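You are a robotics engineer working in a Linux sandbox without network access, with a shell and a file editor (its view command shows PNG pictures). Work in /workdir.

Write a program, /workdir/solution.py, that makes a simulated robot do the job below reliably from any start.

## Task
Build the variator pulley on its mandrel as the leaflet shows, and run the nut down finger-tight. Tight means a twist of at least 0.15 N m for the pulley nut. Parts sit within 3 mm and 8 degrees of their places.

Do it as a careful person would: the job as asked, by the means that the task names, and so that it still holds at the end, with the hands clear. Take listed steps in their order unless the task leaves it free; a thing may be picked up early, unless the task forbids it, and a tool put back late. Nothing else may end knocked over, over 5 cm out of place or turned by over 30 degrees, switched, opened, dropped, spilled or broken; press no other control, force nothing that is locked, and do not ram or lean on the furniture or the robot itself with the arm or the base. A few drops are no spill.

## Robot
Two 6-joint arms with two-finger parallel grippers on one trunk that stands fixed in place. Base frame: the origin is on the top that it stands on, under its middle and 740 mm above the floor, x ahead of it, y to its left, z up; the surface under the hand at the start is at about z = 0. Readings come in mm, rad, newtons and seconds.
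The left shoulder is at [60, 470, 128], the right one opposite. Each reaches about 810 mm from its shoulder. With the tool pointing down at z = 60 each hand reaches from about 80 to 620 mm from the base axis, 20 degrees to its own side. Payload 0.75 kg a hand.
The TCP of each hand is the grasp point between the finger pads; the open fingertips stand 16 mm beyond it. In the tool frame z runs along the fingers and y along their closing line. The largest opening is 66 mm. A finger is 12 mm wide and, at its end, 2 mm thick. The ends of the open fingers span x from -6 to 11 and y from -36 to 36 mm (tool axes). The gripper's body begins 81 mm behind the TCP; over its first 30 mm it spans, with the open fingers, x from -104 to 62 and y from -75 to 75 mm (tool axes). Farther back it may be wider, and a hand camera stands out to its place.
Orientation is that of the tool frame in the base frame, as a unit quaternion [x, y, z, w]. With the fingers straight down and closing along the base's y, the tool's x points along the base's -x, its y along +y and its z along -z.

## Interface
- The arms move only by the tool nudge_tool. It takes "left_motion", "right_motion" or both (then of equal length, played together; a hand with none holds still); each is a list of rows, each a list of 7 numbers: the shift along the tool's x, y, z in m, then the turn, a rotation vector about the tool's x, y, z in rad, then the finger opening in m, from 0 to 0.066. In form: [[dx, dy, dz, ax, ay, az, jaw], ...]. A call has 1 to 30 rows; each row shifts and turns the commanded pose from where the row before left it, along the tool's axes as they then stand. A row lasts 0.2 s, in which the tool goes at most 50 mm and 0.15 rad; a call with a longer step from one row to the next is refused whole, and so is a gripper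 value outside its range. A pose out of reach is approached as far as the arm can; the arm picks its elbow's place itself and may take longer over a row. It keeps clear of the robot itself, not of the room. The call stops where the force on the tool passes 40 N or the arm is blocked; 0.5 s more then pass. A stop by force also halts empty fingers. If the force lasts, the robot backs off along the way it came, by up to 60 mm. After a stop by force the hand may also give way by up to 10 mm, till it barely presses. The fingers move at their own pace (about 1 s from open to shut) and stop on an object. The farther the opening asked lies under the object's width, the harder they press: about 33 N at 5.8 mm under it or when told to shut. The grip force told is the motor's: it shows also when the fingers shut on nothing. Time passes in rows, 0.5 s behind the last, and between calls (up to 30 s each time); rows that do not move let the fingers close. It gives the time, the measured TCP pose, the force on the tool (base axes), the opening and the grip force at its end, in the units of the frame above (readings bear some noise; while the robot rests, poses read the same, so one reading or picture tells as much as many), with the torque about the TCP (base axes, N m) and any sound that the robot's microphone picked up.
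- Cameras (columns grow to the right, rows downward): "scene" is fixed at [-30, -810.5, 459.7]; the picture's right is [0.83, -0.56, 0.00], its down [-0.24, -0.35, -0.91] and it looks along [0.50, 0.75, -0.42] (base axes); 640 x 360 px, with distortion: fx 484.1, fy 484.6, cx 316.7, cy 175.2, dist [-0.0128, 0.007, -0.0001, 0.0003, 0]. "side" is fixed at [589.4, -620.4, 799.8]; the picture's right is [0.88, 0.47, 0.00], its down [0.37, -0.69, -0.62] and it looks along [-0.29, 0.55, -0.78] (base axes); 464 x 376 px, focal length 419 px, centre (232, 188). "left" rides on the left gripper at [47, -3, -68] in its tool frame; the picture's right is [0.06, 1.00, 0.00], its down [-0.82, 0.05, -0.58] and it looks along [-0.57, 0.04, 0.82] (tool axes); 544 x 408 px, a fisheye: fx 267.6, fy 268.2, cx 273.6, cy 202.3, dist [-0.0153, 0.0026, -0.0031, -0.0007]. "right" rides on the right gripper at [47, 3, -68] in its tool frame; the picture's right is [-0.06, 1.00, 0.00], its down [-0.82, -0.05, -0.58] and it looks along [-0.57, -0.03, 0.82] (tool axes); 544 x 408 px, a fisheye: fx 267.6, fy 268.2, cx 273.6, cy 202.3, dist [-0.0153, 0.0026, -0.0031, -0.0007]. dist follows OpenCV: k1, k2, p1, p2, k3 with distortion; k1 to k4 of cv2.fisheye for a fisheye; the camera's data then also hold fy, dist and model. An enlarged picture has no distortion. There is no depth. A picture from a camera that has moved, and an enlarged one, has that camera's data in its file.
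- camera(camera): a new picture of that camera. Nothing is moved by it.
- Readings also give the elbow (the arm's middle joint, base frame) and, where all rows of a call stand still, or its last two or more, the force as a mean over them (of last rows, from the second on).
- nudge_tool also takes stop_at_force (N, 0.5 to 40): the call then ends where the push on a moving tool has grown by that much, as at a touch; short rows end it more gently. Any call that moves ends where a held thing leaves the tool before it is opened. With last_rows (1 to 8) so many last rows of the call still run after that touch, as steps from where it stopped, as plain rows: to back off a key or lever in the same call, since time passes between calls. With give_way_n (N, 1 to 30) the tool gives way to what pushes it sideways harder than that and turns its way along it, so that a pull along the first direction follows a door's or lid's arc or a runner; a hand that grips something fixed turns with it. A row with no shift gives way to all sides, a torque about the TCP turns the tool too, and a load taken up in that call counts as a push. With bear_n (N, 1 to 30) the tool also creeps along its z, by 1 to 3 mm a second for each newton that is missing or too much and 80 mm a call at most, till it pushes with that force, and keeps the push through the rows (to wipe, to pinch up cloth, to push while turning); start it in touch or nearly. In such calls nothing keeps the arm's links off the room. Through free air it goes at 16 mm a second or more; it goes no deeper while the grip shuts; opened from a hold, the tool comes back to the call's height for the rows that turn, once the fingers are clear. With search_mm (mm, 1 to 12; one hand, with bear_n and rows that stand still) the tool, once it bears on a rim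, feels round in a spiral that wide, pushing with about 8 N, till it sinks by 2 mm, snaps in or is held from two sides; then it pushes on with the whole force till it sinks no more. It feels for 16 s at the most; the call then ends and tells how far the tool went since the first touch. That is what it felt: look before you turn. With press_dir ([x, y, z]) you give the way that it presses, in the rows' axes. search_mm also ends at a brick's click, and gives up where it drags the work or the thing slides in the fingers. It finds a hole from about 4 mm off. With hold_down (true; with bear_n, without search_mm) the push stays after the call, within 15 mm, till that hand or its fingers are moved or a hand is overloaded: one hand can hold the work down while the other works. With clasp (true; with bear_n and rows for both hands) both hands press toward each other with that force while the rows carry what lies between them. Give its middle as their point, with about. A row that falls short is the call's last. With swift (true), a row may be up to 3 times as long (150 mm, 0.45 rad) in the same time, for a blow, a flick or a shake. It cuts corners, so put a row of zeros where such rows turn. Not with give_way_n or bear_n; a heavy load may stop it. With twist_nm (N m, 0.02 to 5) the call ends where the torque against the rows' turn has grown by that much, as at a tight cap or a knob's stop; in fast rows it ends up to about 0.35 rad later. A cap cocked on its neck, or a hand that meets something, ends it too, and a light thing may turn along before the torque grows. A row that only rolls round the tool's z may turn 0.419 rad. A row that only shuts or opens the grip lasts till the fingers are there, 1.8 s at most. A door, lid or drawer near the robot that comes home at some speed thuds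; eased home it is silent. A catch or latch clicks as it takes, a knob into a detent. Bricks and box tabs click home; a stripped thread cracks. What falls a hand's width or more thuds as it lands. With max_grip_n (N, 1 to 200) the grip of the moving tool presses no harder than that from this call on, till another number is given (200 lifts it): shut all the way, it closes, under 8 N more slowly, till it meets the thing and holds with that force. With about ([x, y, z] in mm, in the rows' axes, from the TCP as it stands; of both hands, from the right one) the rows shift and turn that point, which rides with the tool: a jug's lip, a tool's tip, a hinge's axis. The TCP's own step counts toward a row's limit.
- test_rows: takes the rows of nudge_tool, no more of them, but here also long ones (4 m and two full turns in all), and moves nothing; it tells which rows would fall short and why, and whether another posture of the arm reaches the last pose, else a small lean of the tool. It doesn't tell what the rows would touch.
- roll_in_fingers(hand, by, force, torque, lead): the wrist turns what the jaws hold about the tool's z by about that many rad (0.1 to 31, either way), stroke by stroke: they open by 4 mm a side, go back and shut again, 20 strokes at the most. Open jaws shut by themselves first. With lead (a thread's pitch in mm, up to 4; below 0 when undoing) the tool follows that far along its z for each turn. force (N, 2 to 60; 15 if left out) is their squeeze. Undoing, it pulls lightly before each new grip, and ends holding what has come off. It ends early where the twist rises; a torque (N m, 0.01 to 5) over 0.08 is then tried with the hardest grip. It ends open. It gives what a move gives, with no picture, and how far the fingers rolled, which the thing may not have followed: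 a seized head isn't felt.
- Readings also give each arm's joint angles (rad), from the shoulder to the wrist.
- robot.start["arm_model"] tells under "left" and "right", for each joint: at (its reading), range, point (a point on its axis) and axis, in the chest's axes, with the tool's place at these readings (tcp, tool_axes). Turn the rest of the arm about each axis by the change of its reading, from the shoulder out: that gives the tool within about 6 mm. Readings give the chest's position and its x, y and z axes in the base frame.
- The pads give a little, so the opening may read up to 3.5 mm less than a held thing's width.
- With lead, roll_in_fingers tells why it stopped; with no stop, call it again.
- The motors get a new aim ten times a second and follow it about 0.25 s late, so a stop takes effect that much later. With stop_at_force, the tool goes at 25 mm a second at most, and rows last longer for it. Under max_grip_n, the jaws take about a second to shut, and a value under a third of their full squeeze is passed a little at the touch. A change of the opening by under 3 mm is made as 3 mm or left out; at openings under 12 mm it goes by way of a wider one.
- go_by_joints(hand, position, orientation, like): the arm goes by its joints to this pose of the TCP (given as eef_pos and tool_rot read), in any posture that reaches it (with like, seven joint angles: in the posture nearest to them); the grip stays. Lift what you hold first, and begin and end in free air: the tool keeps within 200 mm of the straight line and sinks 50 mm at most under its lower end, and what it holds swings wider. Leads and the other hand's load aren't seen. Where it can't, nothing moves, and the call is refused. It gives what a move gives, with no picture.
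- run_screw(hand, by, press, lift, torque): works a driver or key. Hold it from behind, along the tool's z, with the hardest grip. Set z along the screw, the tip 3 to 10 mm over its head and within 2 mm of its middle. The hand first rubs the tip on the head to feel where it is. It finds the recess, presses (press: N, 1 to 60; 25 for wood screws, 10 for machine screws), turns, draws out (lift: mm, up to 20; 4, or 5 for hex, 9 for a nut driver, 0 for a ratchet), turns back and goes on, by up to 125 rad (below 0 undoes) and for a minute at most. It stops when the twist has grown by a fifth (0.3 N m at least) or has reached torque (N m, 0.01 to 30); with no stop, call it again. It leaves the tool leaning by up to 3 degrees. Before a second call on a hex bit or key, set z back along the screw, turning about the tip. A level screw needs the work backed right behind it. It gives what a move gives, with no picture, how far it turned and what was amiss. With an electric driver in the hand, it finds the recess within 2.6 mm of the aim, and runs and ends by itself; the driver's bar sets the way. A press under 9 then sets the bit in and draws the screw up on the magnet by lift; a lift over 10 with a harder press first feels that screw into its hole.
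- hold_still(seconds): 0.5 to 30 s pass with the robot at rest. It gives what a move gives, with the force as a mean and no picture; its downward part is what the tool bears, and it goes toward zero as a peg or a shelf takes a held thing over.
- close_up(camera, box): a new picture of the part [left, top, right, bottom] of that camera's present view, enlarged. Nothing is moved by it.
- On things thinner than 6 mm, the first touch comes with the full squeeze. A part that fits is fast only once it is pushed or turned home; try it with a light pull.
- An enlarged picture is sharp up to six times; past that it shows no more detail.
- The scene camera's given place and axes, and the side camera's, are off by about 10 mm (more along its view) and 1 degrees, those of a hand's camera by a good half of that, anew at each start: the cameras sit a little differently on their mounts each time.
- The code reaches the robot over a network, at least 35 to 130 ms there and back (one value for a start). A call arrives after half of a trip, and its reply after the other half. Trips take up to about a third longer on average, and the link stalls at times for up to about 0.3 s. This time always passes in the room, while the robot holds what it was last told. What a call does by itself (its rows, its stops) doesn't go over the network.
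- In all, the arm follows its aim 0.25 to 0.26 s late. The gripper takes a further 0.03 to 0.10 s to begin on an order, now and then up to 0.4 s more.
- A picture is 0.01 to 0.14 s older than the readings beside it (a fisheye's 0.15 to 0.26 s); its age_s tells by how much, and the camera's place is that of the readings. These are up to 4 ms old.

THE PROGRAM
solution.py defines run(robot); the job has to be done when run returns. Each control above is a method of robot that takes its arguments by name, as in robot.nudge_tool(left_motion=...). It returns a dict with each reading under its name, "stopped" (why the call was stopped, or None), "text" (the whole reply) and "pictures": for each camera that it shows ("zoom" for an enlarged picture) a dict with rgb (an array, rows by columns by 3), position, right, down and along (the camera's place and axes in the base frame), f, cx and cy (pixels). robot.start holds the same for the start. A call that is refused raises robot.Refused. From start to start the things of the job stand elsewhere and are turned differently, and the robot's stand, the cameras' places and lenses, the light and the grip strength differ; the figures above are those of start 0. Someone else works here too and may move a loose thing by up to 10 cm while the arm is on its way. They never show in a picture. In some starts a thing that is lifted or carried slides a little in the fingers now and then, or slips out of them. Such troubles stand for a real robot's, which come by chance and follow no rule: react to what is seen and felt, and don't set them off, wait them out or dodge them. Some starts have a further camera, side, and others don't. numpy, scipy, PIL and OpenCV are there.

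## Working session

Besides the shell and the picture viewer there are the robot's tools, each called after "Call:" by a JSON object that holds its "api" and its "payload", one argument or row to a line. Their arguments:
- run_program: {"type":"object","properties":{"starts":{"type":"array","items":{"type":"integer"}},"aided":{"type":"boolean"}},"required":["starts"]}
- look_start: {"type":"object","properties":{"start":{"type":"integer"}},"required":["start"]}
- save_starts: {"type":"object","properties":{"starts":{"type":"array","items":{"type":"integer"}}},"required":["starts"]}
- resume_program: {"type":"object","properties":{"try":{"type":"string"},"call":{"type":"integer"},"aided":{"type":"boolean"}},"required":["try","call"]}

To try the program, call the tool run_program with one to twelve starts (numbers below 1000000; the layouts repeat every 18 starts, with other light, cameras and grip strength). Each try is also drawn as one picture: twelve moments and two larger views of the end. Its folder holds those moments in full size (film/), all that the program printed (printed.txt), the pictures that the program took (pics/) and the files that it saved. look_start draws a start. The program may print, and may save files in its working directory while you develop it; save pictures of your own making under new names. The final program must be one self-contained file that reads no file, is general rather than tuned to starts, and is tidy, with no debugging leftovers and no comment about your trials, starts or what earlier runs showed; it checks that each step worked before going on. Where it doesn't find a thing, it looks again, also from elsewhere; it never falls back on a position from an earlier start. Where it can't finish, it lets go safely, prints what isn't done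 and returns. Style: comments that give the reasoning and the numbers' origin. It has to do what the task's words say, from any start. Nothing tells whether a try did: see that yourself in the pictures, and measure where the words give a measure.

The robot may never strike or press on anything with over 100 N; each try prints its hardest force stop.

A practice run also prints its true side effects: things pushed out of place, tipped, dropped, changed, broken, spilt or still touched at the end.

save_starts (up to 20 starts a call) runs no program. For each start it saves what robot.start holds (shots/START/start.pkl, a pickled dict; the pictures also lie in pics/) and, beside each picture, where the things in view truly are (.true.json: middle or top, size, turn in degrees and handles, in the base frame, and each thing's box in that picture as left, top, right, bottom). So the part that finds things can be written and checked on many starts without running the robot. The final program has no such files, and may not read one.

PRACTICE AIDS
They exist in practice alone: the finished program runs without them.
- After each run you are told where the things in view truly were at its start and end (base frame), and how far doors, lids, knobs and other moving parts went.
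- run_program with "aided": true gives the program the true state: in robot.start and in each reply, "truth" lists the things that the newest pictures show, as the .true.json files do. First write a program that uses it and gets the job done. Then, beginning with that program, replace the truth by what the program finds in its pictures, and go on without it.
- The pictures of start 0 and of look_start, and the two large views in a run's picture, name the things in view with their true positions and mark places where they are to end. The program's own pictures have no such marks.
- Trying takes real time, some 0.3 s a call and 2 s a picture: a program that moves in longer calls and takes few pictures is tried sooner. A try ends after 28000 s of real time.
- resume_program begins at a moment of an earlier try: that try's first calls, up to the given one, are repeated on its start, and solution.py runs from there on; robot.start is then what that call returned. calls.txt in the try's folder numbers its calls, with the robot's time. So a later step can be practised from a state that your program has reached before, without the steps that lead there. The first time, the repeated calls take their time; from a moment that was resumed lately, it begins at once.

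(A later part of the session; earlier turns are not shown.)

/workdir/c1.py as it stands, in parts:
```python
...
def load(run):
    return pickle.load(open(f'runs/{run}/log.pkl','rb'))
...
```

```bash
cd /workdir; cat runs/007*/out.txt; python3 - <<'E'
from dev import *
R=pickle.load(open(glob.glob('runs/007*/log.pkl')[0],'rb'))['ramp']
for j in range(6):
    L=R[56*j:56*j+56]; qc=np.array([l[0][j] for l in L]);q=np.array([l[1][j] for l in L])
    print(j,' '.join(f'{x:.1f}' for x in (qc-q)*1000))
E
```

```text
1 2 10 before sd [ 2.51 11.45  7.8   2.13  3.78  3.77] after mean [ 3.17 10.86 -0.25 -1.57  0.11  3.9 ] sd [1.72 1.57 2.43 0.94 2.62 2.94]
1 3 14 before sd [ 3.27 12.44  9.6   2.53  6.3   3.88] after mean [ 3.87  9.01 -2.27 -1.49  6.35  5.8 ] sd [1.11 1.88 1.35 0.66 2.2  1.46]
1 1.5 8 before sd [ 3.1  10.98  7.49  2.68  4.49  4.22] after mean [ 3.25 12.55 -2.29  0.77  7.18  3.58] sd [1.31 1.77 1.35 1.4  1.9  1.69]
2 1.6 7 before sd [ 1.85 11.49  6.62  2.6   3.56  2.89] after mean [ 5.7   8.92 -1.3   0.08 12.22  5.56] sd [1.76 2.87 4.47 1.32 2.09 2.71]
2 2 10 before sd [3.84 9.88 3.85 2.22 6.49 2.75] after mean [ 6.83  8.48 -2.75  0.37  8.79  5.27] sd [1.46 3.46 1.8  1.36 1.33 2.6 ]
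hold 1 [5.84 2.06 0.15 2.18 9.04 1.53]
hold 2 [5.98 1.9  0.02 2.16 8.86 1.55]
hold 5 [ 6.12  2.26 -1.31  2.23  9.24  1.56]
hold 10 [ 7.31  1.6  -1.1   1.73  7.74  1.41]
0 4.3 4.1 4.0 3.6 3.6 3.2 3.0 2.3 1.7 1.3 2.7 4.2 3.2 2.8 1.3 -0.2 -1.5 -3.2 -3.3 -3.2 -3.8 -3.7 -3.6 -3.9 -4.8 -4.6 -4.4 -4.2 -4.4 -3.9 -3.4 -3.4 -3.2 -4.7 -4.4 -5.7 -5.7 -5.5 -5.5 -6.1 -5.8 -7.3 -5.7 -4.2 -2.7 -1.2 0.4 1.7 0.9 0.9 1.9 0.6 0.7 2.1 1.7 3.1
1 -3.6 -0.5 0.4 3.2 5.9 0.4 3.2 4.8 3.5 5.7 5.0 5.4 7.4 3.9 -0.9 -3.9 -6.6 -9.6 -12.5 -15.4 -17.5 -20.3 -23.5 -26.2 -28.4 -27.2 -28.0 -22.8 -24.6 -21.3 -23.1 -25.8 -23.3 -25.1 -22.3 -24.3 -25.2 -24.6 -27.3 -24.0 -26.2 -25.7 -22.0 -18.7 -15.3 -12.4 -9.1 -6.6 -3.0 -0.7 2.3 1.9 3.3 2.8 2.3 2.2
2 6.3 4.2 5.5 8.2 11.0 3.9 6.7 2.6 4.4 4.1 5.1 8.2 7.3 6.9 3.7 0.5 -0.6 -3.5 0.0 1.1 -2.2 -1.9 -2.7 0.1 -1.8 -1.4 1.9 -0.8 2.3 0.5 1.7 1.6 0.1 2.3 1.0 1.2 -1.5 2.9 1.6 -1.2 -1.2 -1.9 2.5 5.4 7.2 4.2 6.0 9.2 8.9 5.7 3.4 6.2 9.1 5.6 8.4 8.2
3 4.8 3.1 3.1 4.6 6.0 3.7 5.2 6.7 8.1 9.6 6.4 7.9 3.8 5.3 3.8 2.2 0.7 -1.0 -2.5 -4.0 -5.5 1.9 0.4 -1.0 -2.6 -4.0 -5.5 1.7 0.2 -1.3 -2.8 -4.3 -5.7 1.0 -0.5 -2.0 -3.6 -5.1 -6.5 -8.0 -0.5 -2.1 -0.6 1.0 2.5 3.8 2.2 3.8 5.3 6.8 2.5 3.8 5.3 6.8 8.3 4.8
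4 -4.2 -2.1 -0.2 1.8 3.7 5.6 6.2 6.9 -4.8 0.4 2.0 3.4 5.0 6.9 4.8 1.1 -2.8 -5.4 -7.2 -9.1 -10.9 -11.0 -11.5 -9.9 -12.5 -9.0 -9.0 -2.5 -4.5 -6.6 -4.8 -5.0 -7.1 -8.9 -4.3 -5.8 -7.8 -7.6 -8.0 -9.3 -5.2 -7.2 -5.1 -3.2 -1.3 0.9 2.9 4.7 -3.9 -1.9 -0.0 1.9 3.9 -4.1 -2.1 -0.1
5 -0.7 1.3 3.3 5.3 0.4 2.4 4.4 6.4 1.5 3.5 5.5 7.5 2.6 4.6 2.6 0.6 -1.4 -3.4 1.3 -0.7 -2.7 -3.6 -3.3 -5.3 -7.3 -7.3 -6.5 -4.5 -6.5 -8.5 -5.3 -7.3 -7.6 -4.4 -6.4 -8.4 -5.5 -7.5 -9.5 -4.3 -6.3 -8.3 -6.3 -4.3 -2.3 -0.3 1.7 -3.4 -1.4 0.5 2.5 4.5 -0.4 1.6 3.6 5.6
```

```bash
cd /workdir && ls && cat mk.sh && cat src/a_geom.py
```

```text
c1.py
c2.py
c3.py
c4.py
cal_006_start0.pkl
cal_006_start10.pkl
cal_006_start5.pkl
dev.py
e.py
f1.py
m1.py
m2.py
m3.py
m4.py
mk.sh
mont.py
pics
runs
shots
solution.py
src
start0
tr.py
v
x0.py
x1.py
#!/bin/bash
cd /workdir; cat src/[a-y]_*.py "$@" > solution.py
import itertools
import math

import cv2
import numpy as np
from scipy import ndimage
from scipy.spatial.transform import Rotation

DEG = math.pi / 180
X, Y, Z = np.eye(3)


# --------------------------------------------------------------------------
# Poses are 4x4 matrices; lengths are in mm.
# --------------------------------------------------------------------------

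def rot(vector):
    return cv2.Rodrigues(np.asarray(vector, float))[0]


def rotvec(matrix):
    m = matrix
    sine = np.array([m[2, 1] - m[1, 2], m[0, 2] - m[2, 0], m[1, 0] - m[0, 1]]) / 2
    cosine, size = (m[0, 0] + m[1, 1] + m[2, 2] - 1) / 2, math.sqrt(sine @ sine)
    if cosine < -0.99:
        return Rotation.from_matrix(m[:3, :3]).as_rotvec()
    return sine * (math.atan2(size, cosine) / size if size > 1e-12 else 1.0)


def pose(position=(0, 0, 0), rotation=np.eye(3)):
    out = np.eye(4)
    out[:3, :3], out[:3, 3] = rotation, position
    return out


def turned(vector, about=(0, 0, 0)):
    """The pose that turns by a rotation vector round a point."""
    rotation = rot(vector)
    return pose(about - rotation @ about, rotation)


def upright(position, yaw=0.0):
    return pose(position, rot(Z * yaw))


def inv(p):
    return pose(-p[:3, :3].T @ p[:3, 3], p[:3, :3].T)


def apply(p, points):
    return np.asarray(points, float) @ p[:3, :3].T + p[:3, 3]


def unit(v):
    v = np.asarray(v, float)
    return v / (np.linalg.norm(v, axis=-1, keepdims=True) + 1e-12)


def norm(v):
    return float(np.linalg.norm(v))


def wrap(angle, period=2 * math.pi):
    return (angle + period / 2) % period - period / 2


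def heading(v):
    return math.atan2(v[1], v[0])


def polar(radius, angle, z=0.0):
    return np.array([radius * math.cos(angle), radius * math.sin(angle), z])


def angle_between(a, b):
    return math.acos(np.clip(unit(a) @ unit(b), -1, 1))


def swing(a, b):
    """Rotation vector of the shortest turn from direction a to direction b."""
    return unit(np.cross(a, b)) * angle_between(a, b)


def difference(a, b):
    """Shift and turn, in the outer axes, that lead from pose b to pose a."""
    return np.r_[a[:3, 3] - b[:3, 3], rotvec(a[:3, :3] @ b[:3, :3].T)]


def displaced(p, step):
    return pose(p[:3, 3] + step[:3], rot(step[3:]) @ p[:3, :3])


# --------------------------------------------------------------------------
# Shapes: triangles that hide things, and edges that show in a picture.
# --------------------------------------------------------------------------

class Shape:
    def __init__(self):
        self.triangles = np.zeros((0, 3, 3))
        self.points = np.zeros((0, 3))
        self.tangents = np.zeros((0, 3))
        self.cylinders = []

    def line(self, a, b, step=1.0):
        a, b = np.asarray(a, float), np.asarray(b, float)
        count = max(1, round(norm(b - a) / step))
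        share = (np.arange(count)[:, None] + 0.5) / count
        return self._edge(a + share * (b - a), np.tile(unit(b - a), (count, 1)))

    def outline(self, corners, step=1.0):
        for a, b in zip(corners, np.roll(corners, -1, axis=0)):
            self.line(a, b, step)
        return self

    def circle(self, radius, z, step=1.0, start=0.0, end=2 * math.pi):
        count = max(3, round((end - start) * radius / step))
        a = start + (end - start) * (np.arange(count) + 0.5) / count
        return self._edge(np.c_[radius * np.cos(a), radius * np.sin(a), np.full(count, z)],
                          np.c_[-np.sin(a), np.cos(a), np.zeros(count)])

    def flanks(self, radius, low, high, step=1.0):
        """The two outline edges of a cylinder round z; they depend on the view."""
        self.cylinders.append((radius, np.arange(low + step / 2, high, step)))
        return self

    def lathe(self, profile, sides=24):
        """Surface of revolution round z through the (radius, z) points."""
        a = np.arange(sides) * 2 * math.pi / sides
        rings = [np.c_[r * np.cos(a), r * np.sin(a), np.full(sides, z)] for r, z in profile]
        for lower, upper in zip(rings, rings[1:]):
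            self._band(lower, upper)
        return self

    def block(self, lower, upper):
        """Solid between two convex polygons with matching corners."""
        lower, upper = np.asarray(lower, float), np.asarray(upper, float)
        self._band(lower, upper)
        for cap in (lower, upper):
            self._faces([cap[[0, i, i + 1]] for i in range(1, len(cap) - 1)])
        return self

    def box(self, low, high):
        (x0, y0, z0), (x1, y1, z1) = low, high
        return self.block(rectangle(x0, x1, y0, y1, z0), rectangle(x0, x1, y0, y1, z1))

    def add(self, other, placement):
        self._faces(apply(placement, other.triangles))
        return self._edge(apply(placement, other.points), other.tangents @ placement[:3, :3].T)

    def samples(self, eye):
        """Edge points and their directions for an eye given in the shape's own frame."""
        points, tangents = [self.points], [self.tangents]
        reach = math.hypot(eye[0], eye[1])
        for radius, heights in self.cylinders:
            if reach > 1.5 * radius:
                for side in (-1, 1):
                    foot = polar(radius, heading(eye) + side * math.acos(radius / reach))
                    points.append(foot + heights[:, None] * Z)
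                    tangents.append(np.tile(Z, (len(heights), 1)))
        return np.vstack(points), np.vstack(tangents)

    def _edge(self, points, tangents):
        self.points = np.vstack([self.points, points])
        self.tangents = np.vstack([self.tangents, tangents])
        return self

    def _faces(self, triangles):
        self.triangles = np.concatenate([self.triangles, np.reshape(triangles, (-1, 3, 3))])

    def _band(self, lower, upper):
        lower_next, upper_next = np.roll(lower, -1, axis=0), np.roll(upper, -1, axis=0)
        self._faces(np.stack([lower, lower_next, upper_next], axis=1))
        self._faces(np.stack([lower, upper_next, upper], axis=1))


def rectangle(x0, x1, y0, y1, z):
    return np.array([[x0, y0, z], [x1, y0, z], [x1, y1, z], [x0, y1, z]], float)


def hexagon(radius, z):
    return np.array([polar(radius, i * 60 * DEG, z) for i in range(6)])


def first_hit(eye, rays, triangles):
    """Distance along each unit ray to the nearest triangle (inf where there is none)."""
    if not len(triangles) or not len(rays):
        return np.full(len(rays), np.inf)
    a, b, c = np.moveaxis(triangles - eye, 1, 0)
    walls = [np.cross(a, b), np.cross(b, c), np.cross(c, a)]
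    volume = np.einsum('ij,ij->i', a, walls[1])
    u, v, w = (np.float32(rays) @ np.float32(wall.T * np.sign(volume)) for wall in walls)
    ray, face = np.nonzero((u > 0) & (v > 0) & (w > 0))
    out = np.full(len(rays), np.inf)
    np.minimum.at(out, ray, np.abs(volume[face]) / (u[ray, face] + v[ray, face] + w[ray, face]))
    return out
```

```bash
cd /workdir && cat src/b_view.py src/c_parts.py src/d_kin.py
```

```text
# --------------------------------------------------------------------------
# Pictures, and fitting a shape's edges to them.
# --------------------------------------------------------------------------

class Lens:
    """Projection of one picture, in the camera's own frame."""

    def __init__(self, picture):
        self.focal = np.array([picture['f'], picture.get('fy', picture['f'])], float)
        self.centre = np.array([picture['cx'], picture['cy']], float) - 0.5
        self.model, self.dist = picture.get('model'), picture.get('dist')
        self.size = np.array(picture['rgb'].shape[1::-1])

    def _radius(self, angle):
        """Distance from the picture's centre, in focal lengths, of a ray so far off the axis."""
        if self.model == 'fisheye':
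            return angle * np.polyval([*self.dist[::-1], 1], angle ** 2)
        r = np.tan(np.minimum(angle, 1.5))
        return r * np.polyval([self.dist[1], self.dist[0], 1], r ** 2) if self.model else r

    def pixels(self, points):
        side = np.linalg.norm(points[..., :2], axis=-1, keepdims=True) + 1e-9
        radius = self._radius(np.arctan2(side, points[..., 2:]))
        return points[..., :2] / side * radius * self.focal + self.centre

    def rays(self, pixels):
        flat = (pixels - self.centre) / self.focal
        angles = np.linspace(0, 1.4, 1400)
        angle = np.interp(np.linalg.norm(flat, axis=-1, keepdims=True), self._radius(angles), angles)
        return np.concatenate([unit(flat) * np.sin(angle), np.cos(angle)], axis=-1)

    def shows(self, pixels, margin=2):
        inside = np.all((pixels >= margin) & (pixels <= self.size - 1 - margin), axis=-1)
        if self.model == 'fisheye':  # the image circle ends 1.07 focal lengths out
            inside &= np.linalg.norm((pixels - self.centre) / self.focal, axis=-1) < 1.03
        return inside


def stated_pose(picture):
    u, _, vt = np.linalg.svd(np.column_stack([picture[k] for k in ('right', 'down', 'along')]))
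    return pose(picture['position'], u @ vt)


def lookup(image, pixels):
    """Bilinear values of an image at an (n, m, 2) array of pixel places."""
    return cv2.remap(image, np.float32(pixels), None, cv2.INTER_LINEAR, borderMode=cv2.BORDER_REPLICATE)


class View:
    """A picture with its lens and the camera's pose."""

    def __init__(self, picture, camera):
        self.lens, self.camera, self.rgb = Lens(picture), camera, picture['rgb']
        # The square root evens out contrast between lit and shaded places.
        self.tone = cv2.GaussianBlur(np.sqrt(np.float32(self.rgb) + 4), (0, 0), 0.8)
        self.blockers = np.zeros((0, 3, 3))

    @property
    def eye(self):
        return self.camera[:3, 3]

    def pixels(self, points):
        return self.lens.pixels(apply(inv(self.camera), points))

    def rays(self, pixels):
        return self.lens.rays(np.asarray(pixels, float)) @ self.camera[:3, :3].T

    def on_level(self, pixels, z):
        rays = self.rays(pixels)
        return self.eye + rays * (z - self.eye[2]) / np.minimum(rays[..., 2:], -1e-3)

    def scale(self, point):
        """Pixels per mm at a point, across the line of sight."""
        across = unit(np.cross(point - self.eye, self.camera[:3, 1]))
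        return norm(self.pixels(point + across) - self.pixels(point))

    def sees(self, points, triangles, slack=0.7):
        """Which points lie in the picture with nothing in front of them."""
        seen = self.lens.shows(self.pixels(points))
        offsets = points[seen] - self.eye
        hit = first_hit(self.eye, unit(offsets), np.concatenate([triangles, self.blockers]))
        seen[seen] = hit > np.linalg.norm(offsets, axis=1) - slack
        return seen

    def edge_samples(self, shape, placement, hiding=np.zeros((0, 3, 3))):
        """The shape's visible edge points and directions, in its own frame."""
        points, tangents = shape.samples(apply(inv(placement), self.eye))
        triangles = np.concatenate([apply(placement, shape.triangles), hiding])
        seen = self.sees(apply(placement, points), triangles)
        return points[seen], tangents[seen]

    def edge_normals(self, points, tangents):
        """Pixel places of edge points, and the unit normals of the edges there."""
        pixels = self.pixels(points)
        along = unit(self.pixels(points + 0.1 * tangents) - pixels)
        return pixels, np.stack([-along[..., 1], along[..., 0]], axis=-1)

    def find_edges(self, pixels, normals, reach, keep=3):
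        """Offsets along each normal of the strongest colour steps, and their strengths."""
        step = max(0.5, reach / 24)
        count = math.ceil(reach / step) + 3
        offsets = np.arange(-count, count + 1) * step
        along = np.c_[normals[:, 1], -normals[:, 0]][:, None]
        line = pixels[:, None] + normals[:, None] * offsets[:, None]
        profile = sum(lookup(self.tone, line + along * shift) for shift in (-3, -1.5, 0, 1.5, 3)) / 5
        lag = max(1, round(1 / step))
        slope = np.linalg.norm(profile[:, 2 * lag:] - profile[:, :-2 * lag], axis=2)
        before, here, after = slope[:, :-2], slope[:, 1:-1], slope[:, 2:]
        peaks = np.where((here > before) & (here >= after) & (here > EDGE_FLOOR), here, 0)
        place = offsets[lag + 1:-lag - 1] + step * 0.5 * (after - before) / np.maximum(2 * here - before - after, 1e-6)
        best = np.argsort(-peaks, axis=1)[:, :keep]
        return np.take_along_axis(place, best, 1), np.take_along_axis(peaks, best, 1)


EDGE_FLOOR = 0.16   # colour step (root of 8-bit values, over 2 px) that stands out of the grain


def edge_weights(misfit, strength, spread):
    """How much each candidate edge counts, given how far it lies from the model's edge."""
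    like = np.minimum(strength / (4 * EDGE_FLOOR), 1) * np.exp(-0.5 * (misfit / spread) ** 2)
    return like / (like.sum(axis=1, keepdims=True) + 0.15)


# --------------------------------------------------------------------------
# The parts, as measured from enlarged pictures. Each has z along its axis
# (or up, as it is built in) and its origin at the middle of its foot.
# --------------------------------------------------------------------------

def mandrel_base():
    shape = Shape().box((-64, -74, 0), (64, 74, 9))
    bolt = Shape().block(hexagon(4.2, 10), hexagon(4.2, 13.5)).outline(hexagon(4.2, 13.5), 1.4)
    for sx, sy in itertools.product((-1, 1), repeat=2):
        shape.add(bolt, upright((sx * 53, sy * 63, 0), 90 * DEG))
    for side in (-1, 1):
        shape.line((side * 64.6, -62, 9.3), (side * 64.6, 62, 9.3), 3)
        shape.line((-52, side * 74.8, 9.3), (52, side * 74.8, 9.3), 3)
    shape.lathe([(0, 29.3), (56, 29.3), (56, 32.2), (6.85, 44.4), (6.85, 86.6), (5.95, 87.6),
                 (5.95, 100.4), (4.9, 101.9), (0, 101.9)], 32)
    shape.circle(56, 32.2, 2.5).circle(56, 29.3, 5).circle(6.85, 44.4).circle(4.9, 101.9, 0.6)
    return shape.flanks(6.85, 46, 86).flanks(5.95, 89, 100, 0.7)


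# --------------------------------------------------------------------------
# The arm's geometry.
# --------------------------------------------------------------------------

BASE, SHOULDER, ELBOW, FOREARM, WRIST, ROLL = range(6)
MOVING = [0, 1, 3, 4, 5, 6]   # the readings list seven joints; the third is fixed


def cross_rows(a, b):
    return a[:, [1, 2, 0]] * b[:, [2, 0, 1]] - a[:, [2, 0, 1]] * b[:, [1, 2, 0]]


class Chain:
    """Forward and inverse kinematics from the arm model that the robot tells."""

    def __init__(self, start, side):
        model, chest = start['arm_model'][side], np.array(start['chest position'])
        self.rest = np.array(model['at'])[MOVING]
        self.limits = np.array(model['range'])[MOVING]
        self.points = np.array(model['point'])[MOVING] + chest
        self.axes = unit(np.array(model['axis'])[MOVING])
        u, _, vt = np.linalg.svd(np.array(model['tool_axes']).T)
        self.tool = pose(np.array(model['tcp']) + chest, u @ vt)
        self.shoulder = self.points[SHOULDER]

    def links(self, q):
        """The tool's pose, and a point on each joint's axis and that axis."""
        rotation, shift = np.eye(3), np.zeros(3)
        points, axes = np.empty((6, 3)), np.empty((6, 3))
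        for i, angle in enumerate(q - self.rest):
            points[i], axes[i] = rotation @ self.points[i] + shift, rotation @ self.axes[i]
            rotation = rotation @ rot(self.axes[i] * angle)
            shift = points[i] - rotation @ self.points[i]
        return pose(shift, rotation) @ self.tool, points, axes

    def forward(self, q):
        return self.links(q)[0]

    def jacobian(self, q):
        tool, points, axes = self.links(q)
        return tool, np.vstack([cross_rows(axes, tool[:3, 3] - points).T, axes.T])

    def inverse(self, goal, q):
        """Joint angles near q that reach the pose, or None."""
        for _ in range(25):
            tool, jacobian = self.jacobian(q)
            step = np.linalg.solve(jacobian, difference(goal, tool))
            q = q + step * min(1.0, 0.5 / (norm(step) + 1e-12))
            if norm(step) < 1e-4:
                return q
        return None
```

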